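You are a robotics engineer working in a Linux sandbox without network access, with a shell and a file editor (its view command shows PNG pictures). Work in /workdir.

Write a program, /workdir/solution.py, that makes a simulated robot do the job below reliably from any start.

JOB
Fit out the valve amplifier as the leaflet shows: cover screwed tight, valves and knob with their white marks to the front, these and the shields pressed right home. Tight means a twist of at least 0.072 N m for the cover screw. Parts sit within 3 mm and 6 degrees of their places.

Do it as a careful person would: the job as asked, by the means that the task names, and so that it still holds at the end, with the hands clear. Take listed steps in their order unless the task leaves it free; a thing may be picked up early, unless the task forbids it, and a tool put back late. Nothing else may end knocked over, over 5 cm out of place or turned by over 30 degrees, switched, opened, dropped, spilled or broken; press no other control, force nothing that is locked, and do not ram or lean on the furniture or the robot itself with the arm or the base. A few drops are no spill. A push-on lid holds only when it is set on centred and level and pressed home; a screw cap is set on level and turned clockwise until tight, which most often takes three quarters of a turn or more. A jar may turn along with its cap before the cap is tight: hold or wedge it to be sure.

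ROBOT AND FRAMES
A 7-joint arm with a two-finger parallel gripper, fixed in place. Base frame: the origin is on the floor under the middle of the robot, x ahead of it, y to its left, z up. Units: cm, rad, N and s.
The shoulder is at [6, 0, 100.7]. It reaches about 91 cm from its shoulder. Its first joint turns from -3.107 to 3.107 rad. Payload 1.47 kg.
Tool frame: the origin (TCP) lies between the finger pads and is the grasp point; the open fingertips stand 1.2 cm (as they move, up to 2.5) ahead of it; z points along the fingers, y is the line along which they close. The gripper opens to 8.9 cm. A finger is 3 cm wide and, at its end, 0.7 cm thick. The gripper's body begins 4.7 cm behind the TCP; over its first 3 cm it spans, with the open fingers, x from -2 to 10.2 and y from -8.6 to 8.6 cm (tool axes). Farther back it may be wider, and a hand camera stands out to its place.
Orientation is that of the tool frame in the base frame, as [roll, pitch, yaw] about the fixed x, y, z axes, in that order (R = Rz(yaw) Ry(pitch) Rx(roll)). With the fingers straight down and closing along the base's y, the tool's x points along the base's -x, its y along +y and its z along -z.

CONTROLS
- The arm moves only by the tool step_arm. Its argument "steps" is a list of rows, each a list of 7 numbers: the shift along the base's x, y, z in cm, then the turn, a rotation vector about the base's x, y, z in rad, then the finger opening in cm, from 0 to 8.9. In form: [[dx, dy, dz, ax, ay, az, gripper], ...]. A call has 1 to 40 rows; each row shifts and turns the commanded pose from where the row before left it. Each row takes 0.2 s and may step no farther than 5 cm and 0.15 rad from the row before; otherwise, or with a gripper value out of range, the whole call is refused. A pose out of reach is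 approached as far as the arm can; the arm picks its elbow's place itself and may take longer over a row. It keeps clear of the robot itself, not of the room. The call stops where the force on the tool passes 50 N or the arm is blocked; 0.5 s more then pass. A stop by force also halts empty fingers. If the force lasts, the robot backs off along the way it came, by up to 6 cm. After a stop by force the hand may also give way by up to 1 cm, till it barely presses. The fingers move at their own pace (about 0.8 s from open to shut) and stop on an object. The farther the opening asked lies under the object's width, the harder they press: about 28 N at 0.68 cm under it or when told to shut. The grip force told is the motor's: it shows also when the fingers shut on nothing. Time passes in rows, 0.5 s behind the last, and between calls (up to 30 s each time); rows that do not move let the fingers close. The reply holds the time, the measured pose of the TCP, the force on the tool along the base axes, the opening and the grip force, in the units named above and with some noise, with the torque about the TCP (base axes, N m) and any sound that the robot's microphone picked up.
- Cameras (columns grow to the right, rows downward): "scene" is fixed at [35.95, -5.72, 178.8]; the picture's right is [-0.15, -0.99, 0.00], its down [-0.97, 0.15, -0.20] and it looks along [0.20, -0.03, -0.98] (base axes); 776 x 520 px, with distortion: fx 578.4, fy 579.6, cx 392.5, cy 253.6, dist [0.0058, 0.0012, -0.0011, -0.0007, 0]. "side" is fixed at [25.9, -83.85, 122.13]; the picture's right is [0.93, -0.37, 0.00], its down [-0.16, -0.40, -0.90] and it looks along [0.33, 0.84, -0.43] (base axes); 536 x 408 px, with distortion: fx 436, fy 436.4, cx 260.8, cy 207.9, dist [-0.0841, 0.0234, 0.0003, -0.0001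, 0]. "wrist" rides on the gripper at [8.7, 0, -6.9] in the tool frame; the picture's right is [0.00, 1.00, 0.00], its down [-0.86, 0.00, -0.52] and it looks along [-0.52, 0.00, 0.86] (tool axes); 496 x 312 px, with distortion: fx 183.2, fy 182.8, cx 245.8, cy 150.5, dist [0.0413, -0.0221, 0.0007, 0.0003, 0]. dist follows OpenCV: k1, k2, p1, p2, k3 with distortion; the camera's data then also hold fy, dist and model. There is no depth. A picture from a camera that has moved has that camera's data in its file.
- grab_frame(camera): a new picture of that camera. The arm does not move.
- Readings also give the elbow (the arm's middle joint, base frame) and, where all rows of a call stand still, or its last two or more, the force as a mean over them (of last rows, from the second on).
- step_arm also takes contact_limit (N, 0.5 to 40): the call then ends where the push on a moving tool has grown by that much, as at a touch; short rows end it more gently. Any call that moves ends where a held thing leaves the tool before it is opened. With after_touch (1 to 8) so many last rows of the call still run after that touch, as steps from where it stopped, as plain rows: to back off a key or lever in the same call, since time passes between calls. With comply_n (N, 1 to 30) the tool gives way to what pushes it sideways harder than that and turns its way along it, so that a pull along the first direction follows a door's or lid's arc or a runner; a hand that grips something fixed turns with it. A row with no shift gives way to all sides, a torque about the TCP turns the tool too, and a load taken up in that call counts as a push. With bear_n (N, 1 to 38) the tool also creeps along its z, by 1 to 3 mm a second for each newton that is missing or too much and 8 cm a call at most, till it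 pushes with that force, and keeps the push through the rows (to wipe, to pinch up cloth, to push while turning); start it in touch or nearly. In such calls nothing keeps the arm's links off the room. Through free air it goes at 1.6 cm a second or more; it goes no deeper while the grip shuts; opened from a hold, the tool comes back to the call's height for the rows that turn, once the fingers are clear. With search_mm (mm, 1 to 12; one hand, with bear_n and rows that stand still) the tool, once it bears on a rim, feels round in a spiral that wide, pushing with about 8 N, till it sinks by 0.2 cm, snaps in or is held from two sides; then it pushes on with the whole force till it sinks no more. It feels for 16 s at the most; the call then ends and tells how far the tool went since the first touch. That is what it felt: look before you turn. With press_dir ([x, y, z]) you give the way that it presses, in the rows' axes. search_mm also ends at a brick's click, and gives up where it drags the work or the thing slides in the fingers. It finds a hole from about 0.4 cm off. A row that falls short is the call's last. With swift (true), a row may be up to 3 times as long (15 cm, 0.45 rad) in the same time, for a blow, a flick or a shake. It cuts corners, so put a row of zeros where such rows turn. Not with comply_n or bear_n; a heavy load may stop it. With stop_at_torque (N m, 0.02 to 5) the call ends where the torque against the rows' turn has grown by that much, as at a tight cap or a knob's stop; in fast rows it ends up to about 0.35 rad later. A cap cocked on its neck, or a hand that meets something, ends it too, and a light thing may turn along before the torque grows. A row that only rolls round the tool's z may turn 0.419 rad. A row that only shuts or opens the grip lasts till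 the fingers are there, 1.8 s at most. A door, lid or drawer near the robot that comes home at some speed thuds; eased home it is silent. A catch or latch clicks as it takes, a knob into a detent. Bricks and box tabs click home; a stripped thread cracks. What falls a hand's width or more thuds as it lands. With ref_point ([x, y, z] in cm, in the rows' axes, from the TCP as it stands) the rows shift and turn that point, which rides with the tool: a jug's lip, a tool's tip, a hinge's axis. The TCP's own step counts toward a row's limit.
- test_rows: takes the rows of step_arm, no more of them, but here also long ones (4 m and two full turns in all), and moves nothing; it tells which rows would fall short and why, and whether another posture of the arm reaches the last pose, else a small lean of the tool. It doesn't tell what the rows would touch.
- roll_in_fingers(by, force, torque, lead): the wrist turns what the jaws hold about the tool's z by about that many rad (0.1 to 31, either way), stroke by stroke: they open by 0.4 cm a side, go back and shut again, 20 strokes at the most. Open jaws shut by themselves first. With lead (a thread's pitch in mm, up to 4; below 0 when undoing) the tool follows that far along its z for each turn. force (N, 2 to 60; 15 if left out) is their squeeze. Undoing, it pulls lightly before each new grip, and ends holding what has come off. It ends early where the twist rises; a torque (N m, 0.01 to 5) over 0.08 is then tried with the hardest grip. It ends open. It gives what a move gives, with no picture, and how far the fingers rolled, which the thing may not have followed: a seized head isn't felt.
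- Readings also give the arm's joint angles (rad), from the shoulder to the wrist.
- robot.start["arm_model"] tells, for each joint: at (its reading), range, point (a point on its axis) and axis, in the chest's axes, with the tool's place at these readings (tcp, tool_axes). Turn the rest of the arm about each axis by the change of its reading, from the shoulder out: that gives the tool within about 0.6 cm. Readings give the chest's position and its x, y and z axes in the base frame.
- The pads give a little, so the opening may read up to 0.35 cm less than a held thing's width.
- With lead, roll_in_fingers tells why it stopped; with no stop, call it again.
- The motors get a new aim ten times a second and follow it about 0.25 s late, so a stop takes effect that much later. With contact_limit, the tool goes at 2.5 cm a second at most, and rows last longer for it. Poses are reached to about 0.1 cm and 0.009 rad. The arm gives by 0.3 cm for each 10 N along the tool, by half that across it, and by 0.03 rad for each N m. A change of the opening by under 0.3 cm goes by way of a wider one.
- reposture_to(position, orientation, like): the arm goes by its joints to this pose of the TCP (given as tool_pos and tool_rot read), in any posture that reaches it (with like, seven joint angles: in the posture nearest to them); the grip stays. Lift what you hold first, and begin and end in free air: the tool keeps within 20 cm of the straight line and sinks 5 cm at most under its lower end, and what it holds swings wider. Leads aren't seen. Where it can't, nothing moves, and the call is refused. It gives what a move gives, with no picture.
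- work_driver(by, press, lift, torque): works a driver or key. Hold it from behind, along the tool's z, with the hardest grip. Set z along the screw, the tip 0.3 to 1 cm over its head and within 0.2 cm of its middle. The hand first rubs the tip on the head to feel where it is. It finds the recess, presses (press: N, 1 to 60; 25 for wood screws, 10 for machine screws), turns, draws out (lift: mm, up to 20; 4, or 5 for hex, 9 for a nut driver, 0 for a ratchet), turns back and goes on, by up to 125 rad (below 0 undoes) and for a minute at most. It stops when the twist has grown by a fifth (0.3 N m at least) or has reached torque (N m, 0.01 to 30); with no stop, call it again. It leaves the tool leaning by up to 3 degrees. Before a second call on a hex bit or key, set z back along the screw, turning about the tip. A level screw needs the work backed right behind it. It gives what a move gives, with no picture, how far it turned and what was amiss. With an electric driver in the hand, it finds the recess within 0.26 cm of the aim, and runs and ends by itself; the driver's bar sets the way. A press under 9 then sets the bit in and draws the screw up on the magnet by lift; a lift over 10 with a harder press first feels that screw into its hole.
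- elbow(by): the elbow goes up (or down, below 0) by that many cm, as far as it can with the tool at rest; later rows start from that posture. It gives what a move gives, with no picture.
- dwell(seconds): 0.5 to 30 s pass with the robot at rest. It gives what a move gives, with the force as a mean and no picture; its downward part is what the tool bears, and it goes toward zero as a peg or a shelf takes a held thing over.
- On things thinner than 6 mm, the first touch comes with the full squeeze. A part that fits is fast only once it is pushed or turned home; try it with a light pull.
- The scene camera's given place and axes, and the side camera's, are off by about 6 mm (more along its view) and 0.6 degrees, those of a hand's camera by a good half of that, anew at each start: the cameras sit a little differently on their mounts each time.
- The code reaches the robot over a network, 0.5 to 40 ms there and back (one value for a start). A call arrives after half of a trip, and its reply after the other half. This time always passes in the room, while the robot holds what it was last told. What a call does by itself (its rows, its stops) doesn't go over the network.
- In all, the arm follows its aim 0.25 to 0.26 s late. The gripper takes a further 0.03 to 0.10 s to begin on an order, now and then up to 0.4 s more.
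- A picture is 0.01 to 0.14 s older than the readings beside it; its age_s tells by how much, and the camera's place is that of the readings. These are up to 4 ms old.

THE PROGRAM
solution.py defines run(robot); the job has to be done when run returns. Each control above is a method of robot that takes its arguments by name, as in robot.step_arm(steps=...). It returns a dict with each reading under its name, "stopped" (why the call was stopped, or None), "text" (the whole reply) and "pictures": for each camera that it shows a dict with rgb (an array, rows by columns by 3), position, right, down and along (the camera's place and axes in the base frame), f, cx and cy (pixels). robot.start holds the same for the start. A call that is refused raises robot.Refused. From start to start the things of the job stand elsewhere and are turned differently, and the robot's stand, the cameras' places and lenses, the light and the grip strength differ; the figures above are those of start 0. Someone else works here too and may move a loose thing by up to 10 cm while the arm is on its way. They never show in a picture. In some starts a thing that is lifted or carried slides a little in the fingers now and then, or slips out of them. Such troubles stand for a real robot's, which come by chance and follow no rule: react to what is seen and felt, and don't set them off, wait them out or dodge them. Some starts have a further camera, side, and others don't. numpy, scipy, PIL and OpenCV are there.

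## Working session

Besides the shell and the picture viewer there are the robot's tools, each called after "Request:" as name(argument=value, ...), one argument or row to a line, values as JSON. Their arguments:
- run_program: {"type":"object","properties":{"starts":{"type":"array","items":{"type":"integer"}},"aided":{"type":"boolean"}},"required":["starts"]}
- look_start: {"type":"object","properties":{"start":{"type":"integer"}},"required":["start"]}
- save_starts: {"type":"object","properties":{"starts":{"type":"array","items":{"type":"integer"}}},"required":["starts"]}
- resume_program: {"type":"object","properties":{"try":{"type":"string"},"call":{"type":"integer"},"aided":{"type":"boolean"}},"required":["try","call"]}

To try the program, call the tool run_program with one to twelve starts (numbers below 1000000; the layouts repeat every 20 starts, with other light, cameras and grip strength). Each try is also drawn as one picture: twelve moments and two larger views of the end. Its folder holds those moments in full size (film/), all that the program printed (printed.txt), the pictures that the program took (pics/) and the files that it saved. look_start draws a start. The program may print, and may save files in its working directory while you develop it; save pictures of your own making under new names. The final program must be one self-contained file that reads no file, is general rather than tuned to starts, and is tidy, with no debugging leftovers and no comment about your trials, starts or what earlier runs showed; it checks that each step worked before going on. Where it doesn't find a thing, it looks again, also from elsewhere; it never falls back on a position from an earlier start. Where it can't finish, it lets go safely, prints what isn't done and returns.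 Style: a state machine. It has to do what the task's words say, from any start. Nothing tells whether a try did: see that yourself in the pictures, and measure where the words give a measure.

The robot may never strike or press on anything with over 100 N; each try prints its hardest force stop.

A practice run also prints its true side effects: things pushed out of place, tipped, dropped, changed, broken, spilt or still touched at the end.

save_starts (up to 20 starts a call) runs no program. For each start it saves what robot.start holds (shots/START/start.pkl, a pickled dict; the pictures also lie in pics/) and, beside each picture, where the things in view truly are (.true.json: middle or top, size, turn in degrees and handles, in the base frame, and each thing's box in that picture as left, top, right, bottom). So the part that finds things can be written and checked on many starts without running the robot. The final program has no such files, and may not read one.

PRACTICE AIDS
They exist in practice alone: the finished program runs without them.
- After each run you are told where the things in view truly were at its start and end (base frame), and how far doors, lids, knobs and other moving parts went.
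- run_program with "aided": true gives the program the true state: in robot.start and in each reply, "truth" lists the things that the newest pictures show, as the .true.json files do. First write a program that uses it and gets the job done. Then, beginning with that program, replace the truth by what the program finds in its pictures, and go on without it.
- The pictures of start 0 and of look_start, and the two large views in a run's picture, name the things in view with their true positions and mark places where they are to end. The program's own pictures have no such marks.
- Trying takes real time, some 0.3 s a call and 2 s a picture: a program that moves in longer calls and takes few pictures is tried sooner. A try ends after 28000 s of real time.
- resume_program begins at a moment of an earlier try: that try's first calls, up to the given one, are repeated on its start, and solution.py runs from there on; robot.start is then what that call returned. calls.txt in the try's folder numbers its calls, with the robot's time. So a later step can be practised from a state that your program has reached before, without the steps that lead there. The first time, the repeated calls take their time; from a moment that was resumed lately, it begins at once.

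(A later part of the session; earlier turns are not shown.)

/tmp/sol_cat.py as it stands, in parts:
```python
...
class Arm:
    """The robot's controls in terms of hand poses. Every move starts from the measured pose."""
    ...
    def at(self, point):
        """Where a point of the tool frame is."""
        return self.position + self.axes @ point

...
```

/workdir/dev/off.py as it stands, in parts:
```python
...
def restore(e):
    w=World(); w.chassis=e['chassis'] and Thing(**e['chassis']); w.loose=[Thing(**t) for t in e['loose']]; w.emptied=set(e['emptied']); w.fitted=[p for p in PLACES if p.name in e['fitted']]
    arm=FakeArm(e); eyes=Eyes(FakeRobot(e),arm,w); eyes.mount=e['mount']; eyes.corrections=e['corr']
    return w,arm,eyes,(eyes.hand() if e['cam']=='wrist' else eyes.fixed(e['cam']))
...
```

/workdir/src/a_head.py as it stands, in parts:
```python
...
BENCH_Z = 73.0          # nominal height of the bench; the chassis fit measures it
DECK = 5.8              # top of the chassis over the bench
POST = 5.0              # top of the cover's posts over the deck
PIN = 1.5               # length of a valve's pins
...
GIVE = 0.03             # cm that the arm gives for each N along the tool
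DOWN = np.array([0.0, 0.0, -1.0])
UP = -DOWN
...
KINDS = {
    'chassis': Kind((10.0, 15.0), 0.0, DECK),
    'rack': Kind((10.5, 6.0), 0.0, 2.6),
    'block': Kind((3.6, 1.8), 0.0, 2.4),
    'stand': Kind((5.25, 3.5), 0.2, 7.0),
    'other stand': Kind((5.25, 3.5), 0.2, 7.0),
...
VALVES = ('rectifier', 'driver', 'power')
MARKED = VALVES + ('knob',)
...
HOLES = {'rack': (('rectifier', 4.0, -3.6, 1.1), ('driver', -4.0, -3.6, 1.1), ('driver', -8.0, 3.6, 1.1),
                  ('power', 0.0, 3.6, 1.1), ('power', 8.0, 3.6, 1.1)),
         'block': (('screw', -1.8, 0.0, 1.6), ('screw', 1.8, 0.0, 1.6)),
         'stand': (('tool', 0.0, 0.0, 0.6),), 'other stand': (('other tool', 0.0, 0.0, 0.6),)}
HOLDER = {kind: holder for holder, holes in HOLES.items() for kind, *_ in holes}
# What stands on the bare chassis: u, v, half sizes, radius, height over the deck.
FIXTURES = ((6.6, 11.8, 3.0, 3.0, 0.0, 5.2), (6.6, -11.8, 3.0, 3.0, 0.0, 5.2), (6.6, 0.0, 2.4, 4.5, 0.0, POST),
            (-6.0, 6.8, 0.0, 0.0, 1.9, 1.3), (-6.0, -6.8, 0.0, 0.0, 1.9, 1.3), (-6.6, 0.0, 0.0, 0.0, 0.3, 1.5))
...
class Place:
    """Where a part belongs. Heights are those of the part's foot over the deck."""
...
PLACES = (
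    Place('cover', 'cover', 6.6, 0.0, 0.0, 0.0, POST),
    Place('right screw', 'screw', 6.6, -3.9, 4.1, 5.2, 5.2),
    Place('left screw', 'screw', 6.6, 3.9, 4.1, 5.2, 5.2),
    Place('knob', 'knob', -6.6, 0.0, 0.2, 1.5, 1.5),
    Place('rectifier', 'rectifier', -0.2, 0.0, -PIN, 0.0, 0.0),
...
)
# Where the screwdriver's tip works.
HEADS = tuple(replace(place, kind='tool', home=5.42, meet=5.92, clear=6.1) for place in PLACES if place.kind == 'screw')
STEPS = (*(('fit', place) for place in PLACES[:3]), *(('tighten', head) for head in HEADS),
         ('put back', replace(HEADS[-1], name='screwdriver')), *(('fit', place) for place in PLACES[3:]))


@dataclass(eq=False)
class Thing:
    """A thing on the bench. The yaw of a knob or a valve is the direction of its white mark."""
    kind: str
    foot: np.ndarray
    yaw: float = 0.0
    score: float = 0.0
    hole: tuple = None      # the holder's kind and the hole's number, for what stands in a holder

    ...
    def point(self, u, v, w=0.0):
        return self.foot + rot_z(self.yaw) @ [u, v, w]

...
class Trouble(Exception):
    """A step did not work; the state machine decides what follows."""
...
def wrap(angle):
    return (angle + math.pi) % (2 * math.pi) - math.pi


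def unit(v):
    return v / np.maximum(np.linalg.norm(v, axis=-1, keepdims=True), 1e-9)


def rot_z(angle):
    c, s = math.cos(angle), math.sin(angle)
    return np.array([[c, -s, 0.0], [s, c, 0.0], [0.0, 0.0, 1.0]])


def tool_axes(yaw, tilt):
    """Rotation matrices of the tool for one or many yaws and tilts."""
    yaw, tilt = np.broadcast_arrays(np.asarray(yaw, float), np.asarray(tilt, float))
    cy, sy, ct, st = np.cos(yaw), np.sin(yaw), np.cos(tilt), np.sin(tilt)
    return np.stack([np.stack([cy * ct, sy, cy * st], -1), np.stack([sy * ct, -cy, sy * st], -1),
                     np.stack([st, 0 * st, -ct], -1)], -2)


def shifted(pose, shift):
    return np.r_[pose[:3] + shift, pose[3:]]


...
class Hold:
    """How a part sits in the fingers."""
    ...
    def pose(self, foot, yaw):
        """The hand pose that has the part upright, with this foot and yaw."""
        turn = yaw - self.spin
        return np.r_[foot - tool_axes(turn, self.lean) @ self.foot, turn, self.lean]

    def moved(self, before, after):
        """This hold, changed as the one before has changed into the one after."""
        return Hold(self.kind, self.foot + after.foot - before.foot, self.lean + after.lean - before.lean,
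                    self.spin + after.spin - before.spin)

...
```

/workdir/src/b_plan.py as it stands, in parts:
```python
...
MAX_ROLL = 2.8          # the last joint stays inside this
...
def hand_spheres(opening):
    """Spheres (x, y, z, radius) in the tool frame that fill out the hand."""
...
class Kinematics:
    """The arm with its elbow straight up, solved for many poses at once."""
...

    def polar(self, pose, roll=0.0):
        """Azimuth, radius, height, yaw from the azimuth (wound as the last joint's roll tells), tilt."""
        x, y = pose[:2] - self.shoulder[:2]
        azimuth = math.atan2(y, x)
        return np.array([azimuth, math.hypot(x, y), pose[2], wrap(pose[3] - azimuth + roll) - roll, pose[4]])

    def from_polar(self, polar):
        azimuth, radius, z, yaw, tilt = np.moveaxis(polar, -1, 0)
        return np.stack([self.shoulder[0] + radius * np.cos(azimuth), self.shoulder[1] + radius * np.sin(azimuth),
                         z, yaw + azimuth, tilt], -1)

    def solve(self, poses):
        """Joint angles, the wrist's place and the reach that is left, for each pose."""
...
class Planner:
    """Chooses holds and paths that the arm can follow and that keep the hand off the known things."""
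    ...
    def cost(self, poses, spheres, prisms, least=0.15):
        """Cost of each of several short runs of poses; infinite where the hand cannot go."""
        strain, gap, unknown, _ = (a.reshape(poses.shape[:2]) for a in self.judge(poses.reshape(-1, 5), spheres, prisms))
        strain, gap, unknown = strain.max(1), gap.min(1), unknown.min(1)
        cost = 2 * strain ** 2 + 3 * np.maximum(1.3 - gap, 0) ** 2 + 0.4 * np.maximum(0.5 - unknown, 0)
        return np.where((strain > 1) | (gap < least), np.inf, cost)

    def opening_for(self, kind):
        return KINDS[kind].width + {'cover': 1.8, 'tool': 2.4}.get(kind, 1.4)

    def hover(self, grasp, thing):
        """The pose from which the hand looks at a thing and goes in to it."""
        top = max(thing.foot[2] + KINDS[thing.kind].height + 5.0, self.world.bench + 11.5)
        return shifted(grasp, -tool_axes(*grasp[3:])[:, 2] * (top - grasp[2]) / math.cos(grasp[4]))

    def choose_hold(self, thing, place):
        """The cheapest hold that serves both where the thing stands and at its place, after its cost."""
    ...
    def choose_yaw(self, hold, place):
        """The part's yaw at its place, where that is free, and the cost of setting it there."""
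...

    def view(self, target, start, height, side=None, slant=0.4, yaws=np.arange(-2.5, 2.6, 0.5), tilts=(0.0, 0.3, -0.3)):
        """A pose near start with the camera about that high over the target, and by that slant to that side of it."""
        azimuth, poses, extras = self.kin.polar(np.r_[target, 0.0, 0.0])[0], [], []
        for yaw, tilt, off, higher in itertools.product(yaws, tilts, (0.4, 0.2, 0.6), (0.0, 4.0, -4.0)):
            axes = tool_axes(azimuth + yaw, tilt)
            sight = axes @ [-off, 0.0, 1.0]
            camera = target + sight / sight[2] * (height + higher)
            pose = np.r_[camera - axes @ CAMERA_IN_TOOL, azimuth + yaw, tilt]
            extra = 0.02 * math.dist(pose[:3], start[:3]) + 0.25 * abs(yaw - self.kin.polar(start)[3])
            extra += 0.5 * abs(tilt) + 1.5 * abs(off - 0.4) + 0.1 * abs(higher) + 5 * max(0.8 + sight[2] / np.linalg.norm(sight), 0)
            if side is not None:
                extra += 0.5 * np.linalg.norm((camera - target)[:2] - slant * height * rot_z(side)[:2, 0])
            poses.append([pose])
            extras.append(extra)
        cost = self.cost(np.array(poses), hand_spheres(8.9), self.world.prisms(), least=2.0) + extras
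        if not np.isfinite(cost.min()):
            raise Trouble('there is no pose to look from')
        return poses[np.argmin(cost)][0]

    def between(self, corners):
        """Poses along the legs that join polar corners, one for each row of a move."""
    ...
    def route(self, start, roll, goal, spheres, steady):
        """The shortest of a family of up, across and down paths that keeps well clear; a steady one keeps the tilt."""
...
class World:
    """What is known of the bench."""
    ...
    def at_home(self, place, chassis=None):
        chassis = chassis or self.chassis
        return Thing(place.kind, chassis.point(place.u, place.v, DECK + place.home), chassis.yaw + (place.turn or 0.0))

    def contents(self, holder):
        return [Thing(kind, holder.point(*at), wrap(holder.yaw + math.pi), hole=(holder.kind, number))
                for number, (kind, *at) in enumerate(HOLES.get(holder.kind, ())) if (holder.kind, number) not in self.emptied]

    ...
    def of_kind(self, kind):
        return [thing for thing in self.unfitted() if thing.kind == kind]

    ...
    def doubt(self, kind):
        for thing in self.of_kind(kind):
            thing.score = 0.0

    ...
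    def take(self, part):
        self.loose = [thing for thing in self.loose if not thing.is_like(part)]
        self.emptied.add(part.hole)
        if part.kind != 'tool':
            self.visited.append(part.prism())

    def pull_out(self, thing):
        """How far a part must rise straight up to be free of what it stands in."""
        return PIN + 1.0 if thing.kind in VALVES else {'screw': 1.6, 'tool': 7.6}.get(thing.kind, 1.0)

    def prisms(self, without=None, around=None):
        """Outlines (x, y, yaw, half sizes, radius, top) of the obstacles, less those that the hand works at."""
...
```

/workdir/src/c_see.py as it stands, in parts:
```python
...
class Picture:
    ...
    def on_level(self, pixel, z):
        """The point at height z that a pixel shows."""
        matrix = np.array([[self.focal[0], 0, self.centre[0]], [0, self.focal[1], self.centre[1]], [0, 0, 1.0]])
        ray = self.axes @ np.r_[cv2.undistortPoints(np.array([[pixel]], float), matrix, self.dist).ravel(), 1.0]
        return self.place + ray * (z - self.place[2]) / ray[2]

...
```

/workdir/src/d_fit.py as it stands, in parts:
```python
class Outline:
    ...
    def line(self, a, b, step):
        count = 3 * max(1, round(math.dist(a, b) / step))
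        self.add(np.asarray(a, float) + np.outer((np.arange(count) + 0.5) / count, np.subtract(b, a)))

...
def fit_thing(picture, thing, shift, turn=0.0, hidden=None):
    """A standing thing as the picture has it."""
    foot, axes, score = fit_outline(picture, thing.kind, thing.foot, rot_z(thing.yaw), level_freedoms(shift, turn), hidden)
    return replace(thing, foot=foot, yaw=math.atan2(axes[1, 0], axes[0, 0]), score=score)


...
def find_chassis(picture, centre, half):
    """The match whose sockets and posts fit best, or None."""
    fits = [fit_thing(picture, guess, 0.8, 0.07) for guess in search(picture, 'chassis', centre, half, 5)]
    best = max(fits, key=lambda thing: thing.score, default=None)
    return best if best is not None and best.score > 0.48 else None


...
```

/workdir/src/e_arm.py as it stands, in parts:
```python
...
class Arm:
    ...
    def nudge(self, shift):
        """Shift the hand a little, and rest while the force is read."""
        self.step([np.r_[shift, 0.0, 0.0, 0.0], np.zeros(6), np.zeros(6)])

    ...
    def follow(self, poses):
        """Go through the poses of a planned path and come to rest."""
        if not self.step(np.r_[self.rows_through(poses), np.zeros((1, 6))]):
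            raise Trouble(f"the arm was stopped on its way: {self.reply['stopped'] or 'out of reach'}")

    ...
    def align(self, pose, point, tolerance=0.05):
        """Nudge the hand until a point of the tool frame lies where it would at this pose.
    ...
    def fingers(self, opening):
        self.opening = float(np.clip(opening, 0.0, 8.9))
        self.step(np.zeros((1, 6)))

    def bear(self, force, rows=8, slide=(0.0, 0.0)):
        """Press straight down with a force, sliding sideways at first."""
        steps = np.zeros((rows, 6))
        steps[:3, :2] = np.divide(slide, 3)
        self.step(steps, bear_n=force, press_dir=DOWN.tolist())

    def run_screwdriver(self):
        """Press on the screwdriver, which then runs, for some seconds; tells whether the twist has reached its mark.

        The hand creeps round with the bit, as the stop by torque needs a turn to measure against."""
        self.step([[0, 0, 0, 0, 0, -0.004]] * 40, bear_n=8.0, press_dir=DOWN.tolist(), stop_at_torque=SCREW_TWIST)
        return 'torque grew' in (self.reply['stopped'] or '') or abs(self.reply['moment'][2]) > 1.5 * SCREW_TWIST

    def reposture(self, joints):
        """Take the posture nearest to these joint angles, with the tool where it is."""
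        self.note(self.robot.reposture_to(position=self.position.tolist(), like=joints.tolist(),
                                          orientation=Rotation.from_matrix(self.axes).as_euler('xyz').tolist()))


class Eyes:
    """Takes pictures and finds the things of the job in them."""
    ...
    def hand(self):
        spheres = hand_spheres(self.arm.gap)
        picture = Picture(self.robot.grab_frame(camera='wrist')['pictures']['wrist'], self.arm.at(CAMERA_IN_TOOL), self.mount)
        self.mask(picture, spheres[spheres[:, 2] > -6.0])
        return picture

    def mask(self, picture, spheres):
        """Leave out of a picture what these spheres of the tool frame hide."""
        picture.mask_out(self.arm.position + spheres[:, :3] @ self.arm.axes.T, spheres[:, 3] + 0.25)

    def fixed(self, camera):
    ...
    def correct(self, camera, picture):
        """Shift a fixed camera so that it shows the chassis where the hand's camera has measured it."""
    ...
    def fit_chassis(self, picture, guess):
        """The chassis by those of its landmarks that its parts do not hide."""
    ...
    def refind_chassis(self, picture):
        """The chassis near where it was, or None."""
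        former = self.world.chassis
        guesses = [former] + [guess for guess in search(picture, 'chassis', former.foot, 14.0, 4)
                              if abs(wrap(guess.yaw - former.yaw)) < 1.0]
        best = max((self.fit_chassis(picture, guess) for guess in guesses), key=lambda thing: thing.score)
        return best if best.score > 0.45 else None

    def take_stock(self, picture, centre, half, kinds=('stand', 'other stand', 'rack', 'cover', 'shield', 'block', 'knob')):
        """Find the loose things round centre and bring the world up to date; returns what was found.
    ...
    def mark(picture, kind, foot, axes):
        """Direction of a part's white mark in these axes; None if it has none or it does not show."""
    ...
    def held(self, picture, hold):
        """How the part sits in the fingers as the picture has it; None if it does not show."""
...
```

View /workdir/start0/pics/000_scene.png

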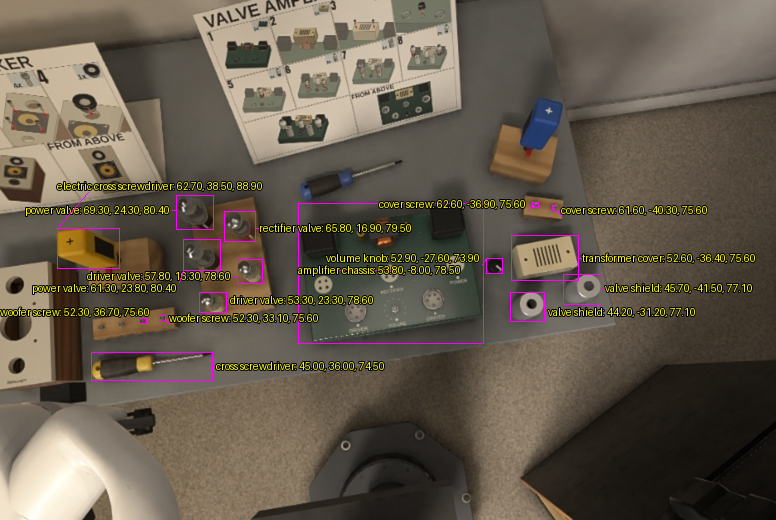

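```bash
cd /workdir; cat dev/xlib.py; for i in 3 4 5 6 7 8; do echo "--- x$i"; cat dev/x$i.py; done; cat dev/xk.sh
```

```text
def truths(robot, *names, cam='wrist'):
    T = robot.grab_frame(camera=cam)['truth']
    return [x for x in T if NAMES.get(x['name']) in names]
def show(T):
    return [(x['name'][-6:], x['centre'], x['yaw'], x['tilt']) for x in T]
def say(arm, tag=''):
    d = arm.reply
    extra = [l for l in d['text'].split('\n') if l.split(':')[0] not in ('t', 'tool_pos', 'tool_rot', 'force', 'mean force', 'moment', 'finger_gap', 'gripper_force', 'joint angles', 'elbow', 'chest position', 'chest axes', "joints allow a turn about the tool's z of")]
    print(tag, f"t={d['t']} p={d['tool_pos']} F={d.get('mean force', d['force'])} gap={d['finger_gap']}", [e[:60] for e in extra])
--- x3
def run(robot):
    arm = Arm(robot); arm.opening = 1.8
    c = np.array([60.40, -6.90, 84.0]); tip = np.array([0, 0, 2.5])
    def yaw_of():
        s = min(truths(robot, 'screw'), key=lambda x: math.dist(x['centre'], c)); return s['yaw'], s['centre']
    y0 = 0.6
    at = lambda h, y=y0: np.r_[c + UP * (h + 2.5), y, 0.0]
    arm.line(shifted(arm.pose, UP * 1.0))
    arm.line(at(1.0), pace=1); print(arm.joints, yaw_of())
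    for mode, val in (('h', 0.2), ('h', 0.1), ('h', 0.03), ('b', 1.0), ('b', 2.0), ('b', 4.0), ('open', 2.0), ('open', 4.0)):
        arm.fingers(1.8); arm.line(at(0.6), pace=1); arm.line(at(0.2)); arm.align(at(val if mode == 'h' else 0.1), tip, 0.035)
        if mode != 'h': arm.bear(val, rows=8)
        z0 = arm.position[2]; f0 = arm.reply.get('mean force')
        if mode != 'open': arm.fingers(0.0)
        say(arm, f'{mode} {val} z0={z0} {f0}')
        out = []
        for k in range(8):
            kw = {} if mode == 'h' else dict(bear_n=val, press_dir=[0, 0, -1])
            arm.step([[0, 0, 0, 0, 0, -0.06]] * 3, **kw)
            d = arm.reply; out.append((d['moment'][2], d['force'][2], d['finger_gap'], d['tool_pos'][2]))
        out = np.array(out)
        print('   M', out[:, 0], 'Fz', out[:, 1].round(1), '\n   gap', out[:, 2], 'z', out[:, 3], yaw_of())
--- x4
def run(robot):
    arm = Arm(robot); arm.opening = 1.8
    c = np.array([60.40, -6.90, 84.0]); tip = np.array([0, 0, 2.5])
    def yaw_of():
        s = min(truths(robot, 'screw'), key=lambda x: math.dist(x['centre'], c)); return s['yaw']
    y0 = 0.6
    at = lambda h, y=y0: np.r_[c + UP * (h + 2.5), y, 0.0]
    arm.line(shifted(arm.pose, UP * 1.0))
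    arm.line(at(1.0), pace=1); print(yaw_of())
    for force, torque in ((20, 0.06), (30, 0.08), (60, 0.1), (60, 0.12), (60, 0.15)):
        arm.fingers(1.8); arm.line(at(0.6), pace=1); arm.line(at(0.2)); arm.align(at(0.05), tip, 0.035)
        arm.note(robot.roll_in_fingers(by=3.0, force=force, torque=torque, lead=0.02))
        print(force, torque, arm.reply['tool_pos'], arm.reply['fingers rolled'], arm.reply['strokes'], arm.reply['stopped'], yaw_of())
--- x5
def run(robot):
    arm = Arm(robot); arm.opening = 1.8
    c = np.array([60.40, -6.90, 84.0]); tip = np.array([0, 0, 2.5])
    def yaw_of():
        s = min(truths(robot, 'screw'), key=lambda x: math.dist(x['centre'], c)); return s['yaw']
    at = lambda h, y=0.6: np.r_[c + UP * (h + 2.5), y, 0.0]
    def regrip(y=0.6, h=0.07):
        arm.fingers(1.8); arm.line(at(0.6, arm.pose[3]), pace=1); arm.line(at(0.6, y), pace=1); arm.line(at(0.2, y)); arm.align(at(h, y), tip, 0.03); arm.fingers(0.0)
    arm.line(shifted(arm.pose, UP * 1.0))
    arm.line(at(1.0), pace=1); print(yaw_of())
    regrip(0.0)
    for k in range(4):
        arm.step([[0, 0, 0, 0, 0, 0.05]] * 5); print('undo', round(math.degrees(arm.pose[3])), yaw_of(), arm.reply['moment'][2])
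    for T in (0.02, 0.03, 0.04, 0.05, 0.06, 0.07, 0.08, 0.09):
        ok = arm.step([[0, 0, 0, 0, 0, -0.02]] * 25, stop_at_torque=T)
        print('T', T, 'stopped' if not ok else 'ran', 'hand', round(math.degrees(arm.pose[3])), 'screw', yaw_of(), arm.reply['moment'][2], arm.reply['tool_pos'], arm.reply['gripper_force'])
    for speed in (0.02, 0.1, 0.4):
        for rep in range(2):
            regrip(1.0)
            n = min(40, round(2.0 / speed))
            ok = arm.step([[0, 0, 0, 0, 0, -speed]] * n, stop_at_torque=0.08)
            print('speed', speed, 'stopped' if not ok else 'ran', round(math.degrees(arm.pose[3])), yaw_of(), arm.reply['tool_pos'], arm.reply['force'], arm.gap)
    for rep in range(3):
        regrip(1.4); rows = []
        for k in range(4):
            rows += [[0, 0, 0, 0, 0, -0.1, 2.2]] * 2 + [[0, 0, 0, 0, 0, -0.1, 0.0]] * 4
        arm.note(robot.step_arm(steps=rows)); print('impact', yaw_of(), arm.reply['tool_pos'], arm.gap)
--- x6
def experiment(robot, job):
    arm = job.arm; job.eyes.hand()
    c = np.array([73.35, -24.4, 73.6]); yaw = math.radians(-12); tilt = math.radians(35)
    def tr(tag, cam='wrist'):
        T = truths(robot, 'electric', 'screw', cam=cam); print(tag, show(T))
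    grasp = np.r_[c + UP * 18.4, yaw, tilt]
    arm.opening = 7.0
    job.world.loose = [t for t in job.world.loose if t.kind != 'tool stand' or math.dist(t.foot, c) > 3]
    arm.line(shifted(arm.pose, UP * 14), pace=3)
    hover = shifted(grasp, -tool_axes(yaw, tilt)[:, 2] * 9)
    job.go(hover); print('J', arm.joints); tr('hover')
    print(arm.line(grasp, touch=3.0)); arm.align(grasp, np.zeros(3), 0.05); tr('at')
    arm.fingers(0); say(arm, 'shut'); tr('shut')
    tip = arm.axes.T @ (c - arm.position); print('tip', tip)
    arm.line(shifted(grasp, UP * 8.5), pace=0.6); arm.step(np.zeros((5, 6))); say(arm, 'lifted'); tr('lifted'); print(arm.at(tip), arm.joints)
    s = np.array([60.4, -6.9, 84.9])
    over = lambda h: np.r_[s + UP * h - tool_axes(yaw, tilt) @ tip, yaw, tilt]
    arm.line(np.r_[arm.position[:2], over(1.5)[2], yaw, tilt], pace=1.5)
    arm.line(over(1.5), pace=2); tr('over'); tr('over', 'scene'); print(arm.joints)
    arm.align(over(0.4), tip, 0.04)
    arm.line(over(-1), pace=0.1, touch=2.5); say(arm, 'touch'); print(arm.at(tip) - s)
    for f in (4, 7, 10, 10, 10, 10):
        arm.bear(f, rows=15); say(arm, f); print('tip', arm.at(tip) - s, arm.reply['moment']); tr('bear')
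--- x7
def experiment(robot, job):
    arm = job.arm; arm.opening = 0.0
    def tr():
        T = robot.grab_frame(camera='scene')['truth'] + robot.grab_frame(camera='wrist')['truth']
        s = [x for x in T if x['name'] == 'cover screw' and x['centre'][1] < -5]; d = [x for x in T if 'shaft' in x['name'] and x['centre'][1] < 10]
        return s and (s[0]['centre'][2], s[0]['yaw']), d and d[0]['now']
    def press(rows, f=10):
        ok = arm.step([[0, 0, 0, 0, 0, -0.0003]] * rows, bear_n=f, press_dir=[0, 0, -1], stop_at_torque=0.12); d = arm.reply
        print(f"t={d['t']} p={d['tool_pos']} F={d['force']} Mz={d['moment'][2]}", (d['stopped'] or '')[:70], d['text'].partition('heard')[2][:40], tr()); return ok
    for k in range(4):
        if not press(25): break
    for k in range(6): press(1)
    for k in range(4): press(25)
    print(arm.reply['text'])
--- x8
def experiment(robot, job):
    arm = job.arm; arm.opening = 0.0
    def tr():
        T = robot.grab_frame(camera='wrist')['truth']
        s = [x for x in T if x['name'] == 'cover screw' and x['centre'][1] < -5]; d = [x for x in T if 'shaft' in x['name'] and x['centre'][1] < 10]
        return s and (s[0]['centre'][2], s[0]['yaw']), d and d[0]['now']
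    def press(rows, f, turn, **kw):
        ok = arm.step([[0, 0, 0, 0, 0, turn]] * rows, bear_n=f, press_dir=[0, 0, -1], **kw); d = arm.reply
        print(f"f={f} t={d['t']} p={d['tool_pos']} F={d['force']} Mz={d['moment'][2]}", (d['stopped'] or '')[:70], d['text'].partition('heard')[2][:40], tr()); return ok
    for f in (5, 6, 7, 8): press(8, f, 0.0)
    for k in range(3):
        if not press(25, 8, -0.004, stop_at_torque=0.1): break
    arm.line(shifted(arm.pose, UP * 1.0)); print(tr(), truths(robot, 'screw', cam='scene'))
    try:
        d = robot.work_driver(by=3.0, press=10, lift=4, torque=0.12); arm.note(d); print(d['text'].replace('\n', ' | ')[:190]); print(d['text'].replace('\n', ' | ')[-190:]); print(tr())
    except Exception as e: print(e)
#!/bin/bash
# xk.sh experiment.py : sources + dev tail + experiment
cd /workdir
(cat src/[a-f]_*.py dev/tail.py; echo "TIGHTEN=True; VERBOSE=False; ONLY=None"; cat dev/xlib.py "$1") > solution.py
python3 -m py_compile solution.py && wc -l solution.py
```

```bash
cd /workdir; cat > src/f_job.py <<'EOF'


# ---------------------------------------------------------------------------------------------------- the job

SOURCES = ('cover', 'block', 'stand', 'knob', 'rack', 'shield')
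# Spots that the hand's camera searches: how far beyond the chassis and how far to its left.
SWEEP_SPOTS = ((10, 28), (10, -28), (-6, 30), (-6, -30), (22, -8), (22, 12), (10, 48), (10, -48))
# How a part is tried where it does not go in at once: shifted along the pads, shifted across them, twisted.
PECKS = ((0.0, 0.0, 0.0), (0.2, 0.0, 0.0), (-0.2, 0.0, 0.0), (0.0, 0.0, 0.05), (0.0, 0.0, -0.05),
         (0.0, 0.16, 0.0), (0.0, -0.16, 0.0), (0.4, 0.0, 0.0), (-0.4, 0.0, 0.0))
KNOB_TOLERANCE = math.radians(3.5)


class State(Enum):
    SURVEY = auto()
    CALIBRATE = auto()
    SWEEP = auto()
    NEXT = auto()
    LOCATE = auto()
    APPROACH = auto()
    GRASP = auto()
    CARRY = auto()
    SET_DOWN = auto()
    FEEL_IN = auto()
    DRIVE = auto()
    PRESS_IN = auto()
    RELEASE = auto()
    PRESS_TOP = auto()
    CHECK = auto()
    TURN_KNOB = auto()
    PUT_BACK = auto()
    RECOVER = auto()
    GIVE_UP = auto()
    FINISH = auto()
    DONE = auto()


class Job:
    """The state machine. Each state is a method that does its step, checks it and names the next state."""
    TRIES = 8

    def __init__(self, robot):
        self.robot, self.world, self.arm = robot, World(), Arm(robot)
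        self.kin = Kinematics(robot.start)
        self.planner, self.eyes = Planner(self.kin, self.world), Eyes(robot, self.arm, self.world)
        self.steps, self.undone = list(STEPS), []
        self.surveys, self.troubles, self.calibrated = 0, 0, False
        self.scene = None       # the newest picture of the fixed camera
        self.picture = None     # the newest picture of the part over its place
        self.part = None        # the part in work, as it last stood
        self.astray = False     # whether it stands badly at its place and is to be taken again
        self.hold = None        # how it is to sit, or sits, in the fingers
        self.holding = False
        self.bias = None        # a hold as the camera showed it, and as it was
        self.yaw = 0.0          # the part's yaw at its place

    @property
    def action(self):
        return self.steps[0][0]

    @property
    def place(self):
        return self.steps[0][1]

    @property
    def site(self):
        return self.part.foot if self.action == 'put back' else self.world.site(self.place)

    def run(self, state=State.SURVEY):
        while state is not State.DONE:
            try:
                state = getattr(self, state.name.lower())()
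            except (Trouble, self.robot.Refused) as trouble:
                print(f'{state.name.lower()}: {trouble}')
                self.troubles += 1
                last_resort = {State.GIVE_UP: State.FINISH, State.FINISH: State.DONE}
                state = last_resort.get(state, State.RECOVER if self.troubles < self.TRIES else State.GIVE_UP)
        if self.undone:
            print('Not done: ' + ', '.join(f'{action} the {place.name}' for action, place in self.undone))
        else:
            print('The amplifier is fitted out.')

    # ------------------------------------------------------------------------------------------------ moves

    def go(self, pose):
        """Go to a pose by a path that keeps clear."""
        spheres = hand_spheres(max(self.arm.gap, self.arm.opening))
        if self.holding:
            spheres = np.r_[spheres, self.hold.spheres()]
        path = self.planner.route(self.arm.pose, self.arm.joints[6], pose, spheres, self.holding and self.hold.kind == 'tool')
        if path is None:
            raise Trouble('there is no clear way')
        self.arm.follow(path)
        if self.holding:
            self.check_grip()

    def rise_to(self, z):
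        """Go straight up till the TCP is at least that high."""
        self.arm.line(shifted(self.arm.pose, UP * max(z - self.arm.position[2], 0.3)), pace=1.5)

    def park(self):
        """Draw the arm back to where it hides least of the work from the fixed camera."""
        data, here = self.robot.start['pictures']['scene'], self.kin.polar(self.arm.pose, self.arm.joints[6])
        eye, along = np.array(data['position']), np.array(data['along'])
        middle = eye + along * (BENCH_Z - eye[2]) / along[2] if self.world.chassis is None else self.world.chassis.foot
        azimuth = self.kin.azimuth(middle)
        sights = unit(middle + np.outer(np.arange(-40, 41, 10), rot_z(azimuth)[:, 1]) - eye)

        def in_the_way(polar):
            wrist = self.kin.from_polar(polar)[:3] + UP * 25.0
            return np.maximum(16.0 - np.linalg.norm(np.cross(wrist - eye, sights), axis=1), 0).sum() + abs(polar[0] - here[0])

        parks = sorted((np.array([azimuth + side, 30.0, BENCH_Z + 31.0, np.clip(here[3], -1.7, 1.7), 0.0])
                        for side in (-0.9, 0.0, 0.9)), key=in_the_way)
        park = parks[self.surveys % len(parks)]
        if self.calibrated:
            self.go(self.kin.from_polar(park))
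        else:
            self.arm.follow(self.planner.between([here, park]))
        self.raise_elbow()

    def raise_elbow(self):
        """In free air, bring an elbow that has drifted aside back to where the planner takes it to be."""
        joints = self.kin.solve(self.arm.pose[None])[0][0]
        if 0.15 < np.abs(joints - self.arm.joints)[3:].max() < 1.5 and abs(joints[6]) < MAX_ROLL + 0.2:
            self.arm.reposture(joints)

    def check_grip(self):
        if abs(self.arm.gap - KINDS[self.hold.kind].width + 0.1) > 0.35:
            self.holding = False
            raise Trouble(f'the {self.hold.kind} is not in the fingers')

    def foot_height(self):
        """Height of the held part's foot over its site."""
        return self.arm.at(self.hold.foot)[2] - self.site[2]

    def foot_offset(self):
        """How far the held part's foot is off its site, along x and y."""
        return (self.arm.at(self.hold.foot) - self.site)[:2]

    def over(self, height, offset=(0.0, 0.0), twist=0.0):
        """The hand pose that has the held part's foot that high over its site."""
        return self.hold.pose(self.site + np.r_[offset, height], self.yaw + twist)

    def pecks(self):
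        """The offsets and twists to try the held part at."""
        axes = rot_z(self.yaw - self.hold.spin)[:2, :2]
        return [(axes @ shift, twist) for *shift, twist in PECKS if not twist or self.hold.kind in MARKED]

    def lower(self, offset=(0.0, 0.0), twist=0.0):
        """Lower the held part along its site's axis until it touches."""
        arm, place = self.arm, self.place
        high = place.clear > place.meet + 0.5 and self.foot_height() > place.clear - 1.0
        for gate in [place.clear + 0.5] * bool(high) + [place.meet + 0.4]:
            downward = self.foot_height() > gate
            if not arm.line(self.over(gate, offset, twist), pace=0.4, touch=3.0 if downward else 12.0):
                return
            arm.align(self.over(gate, offset, twist), self.hold.foot, 0.06)
        arm.line(self.over(place.home - 0.6, offset, twist), pace=0.12, touch=3.0)

    def push(self, entry_limit, seat_limit):
        """Press in small steps until the part snaps home or resists, then ease off; tells whether it has gone in.

        Under load the hand creeps sideways, which would cock a valve in its socket, so that is taken back."""
        arm, place = self.arm, self.place
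        start, along, taken_back = arm.position, rot_z(arm.pose[3])[:, 0] * (place.kind in VALVES), 0.0
        for _ in range(45):
            height, load = self.foot_height(), max(arm.load, 0.0)
            entered = arm.snapped or height < place.meet - 0.45
            if arm.snapped or height < place.home - 0.5 or load > (seat_limit if entered else entry_limit):
                break
            back = np.clip(taken_back + (arm.position - start) @ along, -GIVE * load, GIVE * load) - taken_back
            arm.nudge(DOWN * (0.12 if load < 4.0 else 0.07) - back * along)
            taken_back += back
        arm.nudge(UP * GIVE * max(arm.load - 1.0, 0.0) + taken_back * along)
        return entered

    def look_holding(self):
        """Measure how the part sits in the fingers; returns the picture, less what the part hides."""
        picture = self.eyes.hand()
        seen = self.eyes.held(picture, self.hold)
        if seen is not None:
            self.hold = seen.moved(*self.bias)
        self.eyes.mask(picture, self.hold.spheres())
        return picture

    def follow_chassis(self, seen, doubt):
        """Take over a new measure of the chassis if it differs by more than its doubt; tells whether it did."""
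        place = self.place
        moved = math.dist(seen.point(place.u, place.v, DECK), self.world.site(place)) > doubt
        if moved or abs(wrap(seen.yaw - self.world.chassis.yaw)) > 0.1 * doubt:
            self.world.chassis = seen
        return seen is self.world.chassis

    def step_done(self):
        self.steps.pop(0)
        self.troubles = 0
        return State.NEXT

    def take_again(self, part, reason):
        """The part stands badly at its place, and counts as a loose one again."""
        self.world.fitted.remove(self.place)
        self.world.loose.append(part)
        self.part, self.astray = part, True
        raise Trouble(reason)

    # ----------------------------------------------------------------------------------------------- states

    def survey(self):
        """Find the chassis and the loose things with the fixed camera."""
        self.park()
        self.surveys += 1
        self.scene = self.eyes.fixed('scene')
        if self.calibrated:
            chassis = self.eyes.refind_chassis(self.scene)
            if chassis is not None:
                self.follow_chassis(chassis, 1.0)
        else:
            chassis = find_chassis(self.scene, self.scene.on_level(self.scene.centre, self.world.bench), 55.0)
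            if chassis is None:
                raise Trouble('the chassis is not in sight')
            self.world.chassis = chassis
        self.eyes.take_stock(self.scene, self.world.chassis.foot, 55.0)
        return State.SWEEP if self.calibrated else State.CALIBRATE

    def calibrate(self):
        """Measure the chassis and the hand camera's mount from three views, then correct the fixed camera."""
        sign, pictures = math.copysign(1.0, -self.arm.joints[6]), []
        for yaw, tilt in ((1.7 * sign, -0.1), (0.0, 0.35), (-1.7 * sign, 0.2)):
            target = self.world.chassis.point(-1.5, 0.0, DECK)
            self.go(self.planner.view(target, self.arm.pose, 21.0, yaws=[yaw], tilts=[tilt]))
            pictures.append(self.eyes.hand())
        chassis = find_chassis(pictures[1], self.world.chassis.foot, 14.0)
        if chassis is None:
            raise Trouble('the chassis is not where it was seen')
        self.eyes.mount, self.world.chassis, miss = calibrate(pictures, chassis, self.eyes.mount)
        if miss > 0.4:
            raise Trouble('the views of the chassis do not agree')
        self.calibrated = True
        self.eyes.correct('scene', self.scene)
        self.eyes.take_stock(self.scene, self.world.chassis.foot, 55.0)
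        return State.SWEEP

    def sweep(self):
        """Search round the chassis with the hand's camera for what is still missing."""
        world = self.world
        needed = {HOLDER.get(place.kind, place.kind) for _, place in self.steps}
        outward = rot_z(self.kin.azimuth(world.chassis.foot))
        small = [thing.foot for thing in world.loose if thing.kind in ('cover', 'shield', 'block', 'knob')]
        middle = np.mean(small or [world.chassis.foot], axis=0)
        spots = [world.chassis.foot + outward @ (*spot, 0.0) for spot in SWEEP_SPOTS]
        for spot in sorted(spots, key=lambda spot: math.dist(spot, middle)):
            if not any(map(world.lacks, needed)):
                break
            self.rise_to(world.bench + 29.0)
            try:
                self.go(self.planner.view(spot, self.arm.pose, 42.0))
            except Trouble:
                continue
            self.eyes.take_stock(self.eyes.hand(), spot, 24.0)
        return State.NEXT

    def next(self):
        if not self.steps:
            return State.FINISH
        if self.holding:
            return State.PUT_BACK if self.action == 'put back' else State.CARRY
        if self.place in self.world.fitted:
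            return State.CHECK
        return State.APPROACH if self.astray else State.LOCATE

    def locate(self):
        """Look at where a part of the kind should stand, from several sides if need be, and choose the part and its hold."""
        kind = self.place.kind
        height, slant = (22.0, 0.7) if kind in VALVES else (42.0, 0.4) if kind == 'tool' else (27.0, 0.4)
        self.arm.opening = 8.9
        self.raise_elbow()
        for aim in sorted(self.world.of_kind(kind), key=lambda thing: math.dist(thing.foot, self.arm.position)):
            front = aim.yaw if kind in VALVES else self.kin.azimuth(aim.foot) + math.pi
            for side in (front if kind in VALVES else None, front + 0.8, front - 0.8, front + 1.7, front - 1.7):
                self.go(self.planner.view(aim.foot, self.arm.pose, height, side, slant))
                picture = self.eyes.hand()
                fresh = self.eyes.take_stock(picture, aim.foot, 17.0)
                offers = [thing for holder in fresh for thing in [holder, *self.world.contents(holder)] if thing.kind == kind]
                parts = [part for part, whole in (self.eyes.part(picture, offer, 0.35) for offer in offers) if whole]
                options = [(*self.planner.choose_hold(part, self.place), part) for part in parts]
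                if options:
                    _, self.hold, self.part = min(options, key=lambda option: option[0])
                    if self.hold is None:
                        raise Trouble(f'the hand has no room at the {kind}')
                    return State.APPROACH
        self.world.doubt(HOLDER.get(kind, kind))
        raise Trouble(f'no {kind} is found')

    def approach(self):
        """Hover at the part and measure it from close by."""
        self.arm.opening = self.planner.opening_for(self.part.kind)
        self.go(self.planner.hover(self.hold.pose(self.part.foot, self.part.yaw), self.part))
        seen, _ = self.eyes.part(self.eyes.hand(), self.part, 0.6)
        if seen is None or math.dist(seen.foot, self.part.foot) > 0.5 or abs(wrap(seen.yaw - self.part.yaw)) > 0.3:
            raise Trouble(f'the {self.part.kind} no longer stands as it did')
        self.part = seen
        return State.GRASP

    def grasp(self):
        """Go in, shut the fingers and draw the part out."""
        arm, part = self.arm, self.part
        grasp = self.hold.pose(part.foot, part.yaw)
        arm.line(self.planner.hover(grasp, part))
        if not arm.line(grasp, touch=4.0):
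            raise Trouble(f'the hand touched something on its way to the {part.kind}')
        arm.align(grasp, np.array([0.0, 0.0, 1.5]), 0.08)
        arm.fingers(KINDS[part.kind].width - 1.0)
        self.check_grip()
        self.hold = replace(self.hold, foot=arm.axes.T @ (part.foot - arm.position) * [1, 0, 1])
        # Little of the knob or the screwdriver shows in the fingers, so only changes from this view will count.
        seen = self.eyes.held(self.eyes.hand(), self.hold) if part.kind in ('knob', 'tool') else None
        self.bias = (seen or self.hold, self.hold)
        pull_out = self.place.clear + 1.0 - self.foot_height() if self.astray else self.world.pull_out(part)
        self.holding, self.astray, arm.snapped = True, False, False
        self.world.take(part)
        if not arm.line(shifted(grasp, UP * pull_out), pace=0.6, touch=20.0):
            raise Trouble(f'the {part.kind} does not come free')
        self.check_grip()
        return State.NEXT

    def carry(self):
        """Bring the part over its place, and look at how it sits in the fingers and where the chassis is."""
        self.yaw, _ = self.planner.choose_yaw(self.hold, self.place)
        for _ in range(3):
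            self.go(self.over(self.place.clear + 2.0))
            former = self.hold
            self.picture = self.look_holding()
            chassis = self.eyes.fit_chassis(self.picture, self.world.chassis)
            moved = chassis.score > 0.45 and self.follow_chassis(chassis, 0.45)
            if not moved and math.dist(former.foot, self.hold.foot) < 0.4 and abs(former.spin - self.hold.spin) < 0.07:
                break
        return {'cover': State.SET_DOWN, 'screw': State.FEEL_IN, 'tool': State.DRIVE}.get(self.place.kind, State.PRESS_IN)

    def set_down(self):
        """Lower the cover to the deck, and centre it on its posts from just above."""
        self.lower()
        rest = self.foot_height()
        if abs(rest) > 0.4:
            raise Trouble('the cover does not come down on the deck')
        self.arm.align(self.over(rest + 0.1), self.hold.foot, 0.025)
        self.check_grip()
        return State.RELEASE

    def feel_in(self):
        """Peck with the screw until it is in the cover's hole, then slide it over the post until it drops in."""
        arm, place = self.arm, self.place
        cover = fit_thing(self.picture, self.world.at_home(PLACES[0]), 0.6, 0.1)
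        if cover.score < 0.5:
            raise Trouble('the cover does not show')
        hole = self.world.hole_offset(cover, place)
        spots = np.array(list(itertools.product(np.arange(-0.8, 0.81, 0.02), repeat=2)))
        first = hole * max(1 - 0.06 / max(np.linalg.norm(hole), 1e-6), 0)
        spread = rot_z(arm.pose[3])[:2, :2] / (0.16, 0.11)      # the screw leans most easily along the pads
        doubts = [(((spots - middle) @ spread) ** 2).sum(1) for middle in (first, np.zeros(2))]
        arm.line(self.over(place.clear + 0.5, first), touch=3.0)
        for _ in range(20):
            if self.foot_height() > POST + 0.1:
                aim = spots[np.argmin(doubts[0])]
                arm.align(self.over(place.meet + 0.25, aim), self.hold.foot, 0.05)
                arm.line(self.over(place.home - 0.2, aim), pace=0.1, touch=2.5)
            else:
                arm.bear(2.5, rows=7, slide=spots[np.argmin(doubts[1])] - self.foot_offset())
            height, offset = self.foot_height(), self.foot_offset()
            if height < POST - 0.15:
                break
            in_cover = int(height < POST + 0.1)
            doubts[in_cover] += 2.0 * (np.linalg.norm(spots - offset, axis=1) < (0.15, 0.1)[in_cover])
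        if self.foot_height() > place.home + 0.15:
            arm.bear(3.0, rows=10)
        self.check_grip()
        if not -0.25 < self.foot_height() - place.home < 0.4 or np.linalg.norm(self.foot_offset()) > 0.4:
            raise Trouble(f'the {place.name} does not drop into its post')
        return State.RELEASE

    def drive(self):
        """Set the bit on the screw and run it down until the twist has reached its mark."""
        arm, place = self.arm, self.place
        for offset, _ in self.pecks():
            self.lower(offset)
            stalls, sunk = 0, math.inf
            while sunk > 0.1 or stalls == 1:
                before = self.foot_height()
                stalls = stalls + 1 if arm.run_screwdriver() else 0
                self.check_grip()
                sunk = before - self.foot_height()
                if stalls > 1 or (stalls and self.foot_height() < place.home + 0.25):
                    arm.line(self.over(place.clear + 2.0, offset), pace=0.5)
                    return self.step_done()
        raise Trouble(f'the {place.name} does not get tight')

    def press_in(self):
        """Set the part on its socket or shaft and press until it snaps home."""
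        limits = (9.0, 16.0) if self.place.kind in VALVES else (7.0, 11.0)
        for offset, twist in self.pecks():
            self.lower(offset, twist)
            entered = self.push(*limits)
            self.check_grip()
            if entered:
                return State.RELEASE
        raise Trouble(f'the {self.place.name} does not go in')

    def let_go(self, part):
        self.arm.fingers(self.planner.opening_for(part.kind))
        self.holding = False
        self.rise_to(part.foot[2] + KINDS[part.kind].height + 5.0)

    def release(self):
        self.world.fitted.append(self.place)
        self.let_go(self.world.at_home(self.place))
        return State.CHECK if self.arm.snapped or self.place.kind in ('cover', 'screw') else State.PRESS_TOP

    def press_top(self):
        """Press on a part that is in but not home with the shut fingertips."""
        grip, self.hold = self.hold, self.planner.choose_press(self.hold, self.place, self.yaw)
        self.arm.fingers(0.0)
        self.arm.line(self.over(self.place.meet + 0.8))
        self.lower()
        self.push(14.0, 28.0)
        part = Thing(grip.kind, self.site + UP * self.foot_height(), self.yaw)
        self.rise_to(self.arm.position[2] + 4.0)
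        self.hold = grip
        if not self.arm.snapped:
            self.take_again(part, f'the {self.place.name} does not snap home')
        return State.CHECK

    def check(self):
        """Look at the part in its place. A valve or shield that has snapped in is home, and can only face the right way."""
        place, home = self.place, self.world.at_home(self.place)
        if place.kind in VALVES or place.kind == 'shield':
            return self.step_done()
        seen, whole = self.eyes.part(self.eyes.hand(), home, 0.5)
        if not whole:
            self.go(self.planner.view(home.foot, self.arm.pose, 20.0, side=self.troubles * 2.0))
            seen, whole = self.eyes.part(self.eyes.hand(), home, 0.5)
        if not whole:
            raise Trouble(f'the {place.name} does not show at its place')
        if place.kind == 'cover' and max(np.linalg.norm(self.world.hole_offset(seen, head)) for head in HEADS) > 0.22:
            self.take_again(replace(seen, yaw=self.yaw + wrap(seen.yaw - home.yaw)), 'the cover is off its posts')
        if place.kind == 'knob' and abs(wrap(seen.yaw - home.yaw)) > KNOB_TOLERANCE:
            self.part = replace(home, yaw=seen.yaw)
            return State.TURN_KNOB
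        return self.step_done()

    def turn_knob(self):
        """Take the knob again and turn its mark to the front."""
        arm, knob = self.arm, self.part
        error = wrap(knob.yaw - self.yaw)
        arm.opening = self.planner.opening_for('knob')
        self.go(self.over(self.place.clear + 2.0))
        if arm.line(self.over(self.place.home + 0.15), touch=4.0):
            arm.align(self.over(self.place.home + 0.15), self.hold.foot, 0.06)
            arm.fingers(KINDS['knob'].width - 1.0)
            arm.line(self.over(self.place.home + 0.15, twist=-error))
        self.let_go(knob)
        self.troubles += 1
        return State.CHECK if self.troubles < self.TRIES else State.GIVE_UP

    def put_back(self):
        """Stand the held part where it came from; if that is a holder, look first whether it has been moved."""
        arm, world, place = self.arm, self.world, self.place
        self.yaw = self.part.yaw
        if self.part.hole is not None:
            kind, number = self.part.hole
            former, = world.of_kind(kind)
            short = rot_z(self.yaw - self.hold.spin) @ (-9.0 - 3.0 * (self.troubles % 3), 0.0, 0.0)
            self.go(self.over(15.0, short[:2]))
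            found = self.eyes.take_stock(self.look_holding(), former.foot, 14.0, [kind])
            if not found:
                raise Trouble(f'the {kind} is not in sight')
            foot = found[0].point(*HOLES[kind][number][1:])
            if math.dist(foot, self.part.foot) > 0.5:
                self.part = replace(self.part, foot=foot, yaw=self.part.yaw + wrap(found[0].yaw - former.yaw))
                self.yaw = self.part.yaw
        self.go(self.over(place.clear + 1.5))
        for offset, _ in self.pecks():
            self.lower(1.5 * offset)
            self.check_grip()
            if abs(self.foot_height()) < 0.45:
                self.let_go(self.part)
                world.restore(self.part)
                return self.step_done()
        raise Trouble(f'the {place.name} does not go back')

    def recover(self):
        """Get clear, look at the chassis or the whole bench anew, and take up the step again."""
        arm = self.arm
        if self.holding:
            self.check_grip()
            free = not arm.snapped and arm.line(shifted(arm.pose, UP * max(self.place.clear + 2.0 - self.foot_height(), 0.3)),
                                                pace=0.3, touch=20.0)
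            if not free and self.action == 'fit' and np.linalg.norm(self.foot_offset()) < 0.6:
                return State.RELEASE
            self.rise_to(arm.position[2] + self.world.bench + 18.0 - arm.at(self.hold.foot)[2])
            chassis = self.eyes.refind_chassis(self.look_holding())
            if chassis is not None:
                self.follow_chassis(chassis, 0.45)
            return State.NEXT
        arm.fingers(max(arm.opening, arm.gap + 1.4))
        self.rise_to(self.world.bench + 20.0)
        return State.NEXT if self.calibrated and self.troubles % 2 else State.SURVEY

    def give_up(self):
        """Leave the rest undone. What is held goes back where it stood or, failing that, is set down where it is."""
        if self.holding and not self.undone and self.action != 'put back':
            self.undone, self.steps, self.troubles = self.steps, [('put back', way_back(self.place.name, self.hold.kind))], 0
            return State.RECOVER
        self.undone = self.undone or self.steps
        if self.holding:
            self.arm.line(shifted(self.arm.pose, UP * (self.world.bench - 0.5 - self.arm.at(self.hold.foot)[2])), touch=3.0)
            self.arm.fingers(self.planner.opening_for(self.hold.kind))
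            self.holding = False
        return State.FINISH

    def finish(self):
        """Leave the hand open and clear of the work."""
        self.rise_to(self.world.bench + 26.0)
        self.surveys = 0
        self.park()
        return State.DONE


def run(robot):
    Job(robot).run()
EOF
python3 - <<'EOF'
import re
p='/workdir/src/a_head.py'; s=open(p).read()
old=s[s.index("# Where the screwdriver's tip works."):s.index("@dataclass(eq=False)")]
new='''# Where the screwdriver's tip works.
HEADS = tuple(replace(place, kind='tool', home=5.42, meet=5.92, clear=6.1) for place in PLACES if place.kind == 'screw')


def way_back(name, kind):
    """The place of a part that goes back to where it stood; heights count from its foot there."""
    return Place(name, kind, 0.0, 0.0, 0.0, SUNK.get(kind, 0.0), SUNK.get(kind, 0.0))


STEPS = (*(('fit', place) for place in PLACES[:3]), *(('tighten', head) for head in HEADS),
         ('put back', way_back('screwdriver', 'tool')), *(('fit', place) for place in PLACES[3:]))


'''
s=s.replace(old,new)
s=s.replace('''HOLDER = {kind: holder for holder, holes in HOLES.items() for kind, *_ in holes}
''','''HOLDER = {kind: holder for holder, holes in HOLES.items() for kind, *_ in holes}
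SUNK = {kind: KINDS[holder].height - foot for holder, holes in HOLES.items() for kind, _, _, foot in holes}
''')
s=s.replace('''        """This hold, changed as the one before has changed into the one after."""
        return Hold(self.kind, self.foot + after.foot - before.foot, self.lean + after.lean - before.lean,
                    self.spin + after.spin - before.spin)''','''        """This hold, shifted and tilted as the one before is into the one after."""
        return replace(self, foot=self.foot + after.foot - before.foot, lean=self.lean + after.lean - before.lean)''')
open(p,'w').write(s)
p='/workdir/src/b_plan.py'; s=open(p).read()
s=s.replace('''    def polar(self, pose, roll=0.0):
        """Azimuth, radius, height, yaw from the azimuth (wound as the last joint's roll tells), tilt."""
        x, y = pose[:2] - self.shoulder[:2]
        azimuth = math.atan2(y, x)
        return np.array([azimuth, math.hypot(x, y), pose[2], wrap(pose[3] - azimuth + roll) - roll, pose[4]])
''','''    def azimuth(self, point):
        return math.atan2(point[1] - self.shoulder[1], point[0] - self.shoulder[0])

    def polar(self, pose, roll=0.0):
        """Azimuth, radius, height, yaw from the azimuth (wound as the last joint's roll tells), tilt."""
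        azimuth, radius = self.azimuth(pose), math.dist(pose[:2], self.shoulder[:2])
        return np.array([azimuth, radius, pose[2], wrap(pose[3] - azimuth + roll) - roll, pose[4]])
''')
s=s.replace("azimuth, poses, extras = self.kin.polar(np.r_[target, 0.0, 0.0])[0], [], []","azimuth, poses, extras = self.kin.azimuth(target), [], []")
s=s.replace('''    def view(self, target''','''    def choose_press(self, hold, place, yaw):
        """The shut fingertips on a part's top, told as a hold of that part; as upright as the arm's reach allows."""
        for lean in np.linspace(0.0, hold.lean, 4):
            corner = np.array([-1.2 * np.clip(lean / 0.1, -1, 1), 0.0, 2.5])
            press = Hold(hold.kind, corner + tool_axes(0.0, lean).T @ DOWN * KINDS[hold.kind].height, lean, hold.spin)
            poses = np.array([[press.pose(self.world.site(place) + UP * height, yaw) for height in (place.home, place.meet + 1)]])
            if np.isfinite(self.cost(poses, hand_spheres(0.0), self.world.prisms(around=place))[0]):
                break
        return press

    def view(self, target''')
s=s.replace('''    def pull_out(self, thing):
        """How far a part must rise straight up to be free of what it stands in."""
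        return PIN + 1.0 if thing.kind in VALVES else {'screw': 1.6, 'tool': 7.6}.get(thing.kind, 1.0)
''','''    def restore(self, part):
        self.emptied.discard(part.hole)
        if part.hole is None:
            self.loose.append(part)

    @staticmethod
    def pull_out(thing):
        """How far a part must rise straight up to be free of what it stands in."""
        return SUNK.get(thing.kind, 0.0) + 1.0

    def hole_offset(self, cover, place):
        """How far the cover's hole is off the post at a screw's place."""
        return (cover.point(place.v, 0.0) - self.site(place))[:2]
''')
open(p,'w').write(s)
EOF
sed -i '/^SOURCES = /d' src/f_job.py; grep -n "def choose_press" -A10 src/b_plan.py | head -3
```

```text
181:    def choose_press(self, hold, place, yaw):
182-        """The shut fingertips on a part's top, told as a hold of that part; as upright as the arm's reach allows."""
183-        for lean in np.linspace(0.0, hold.lean, 4):
```

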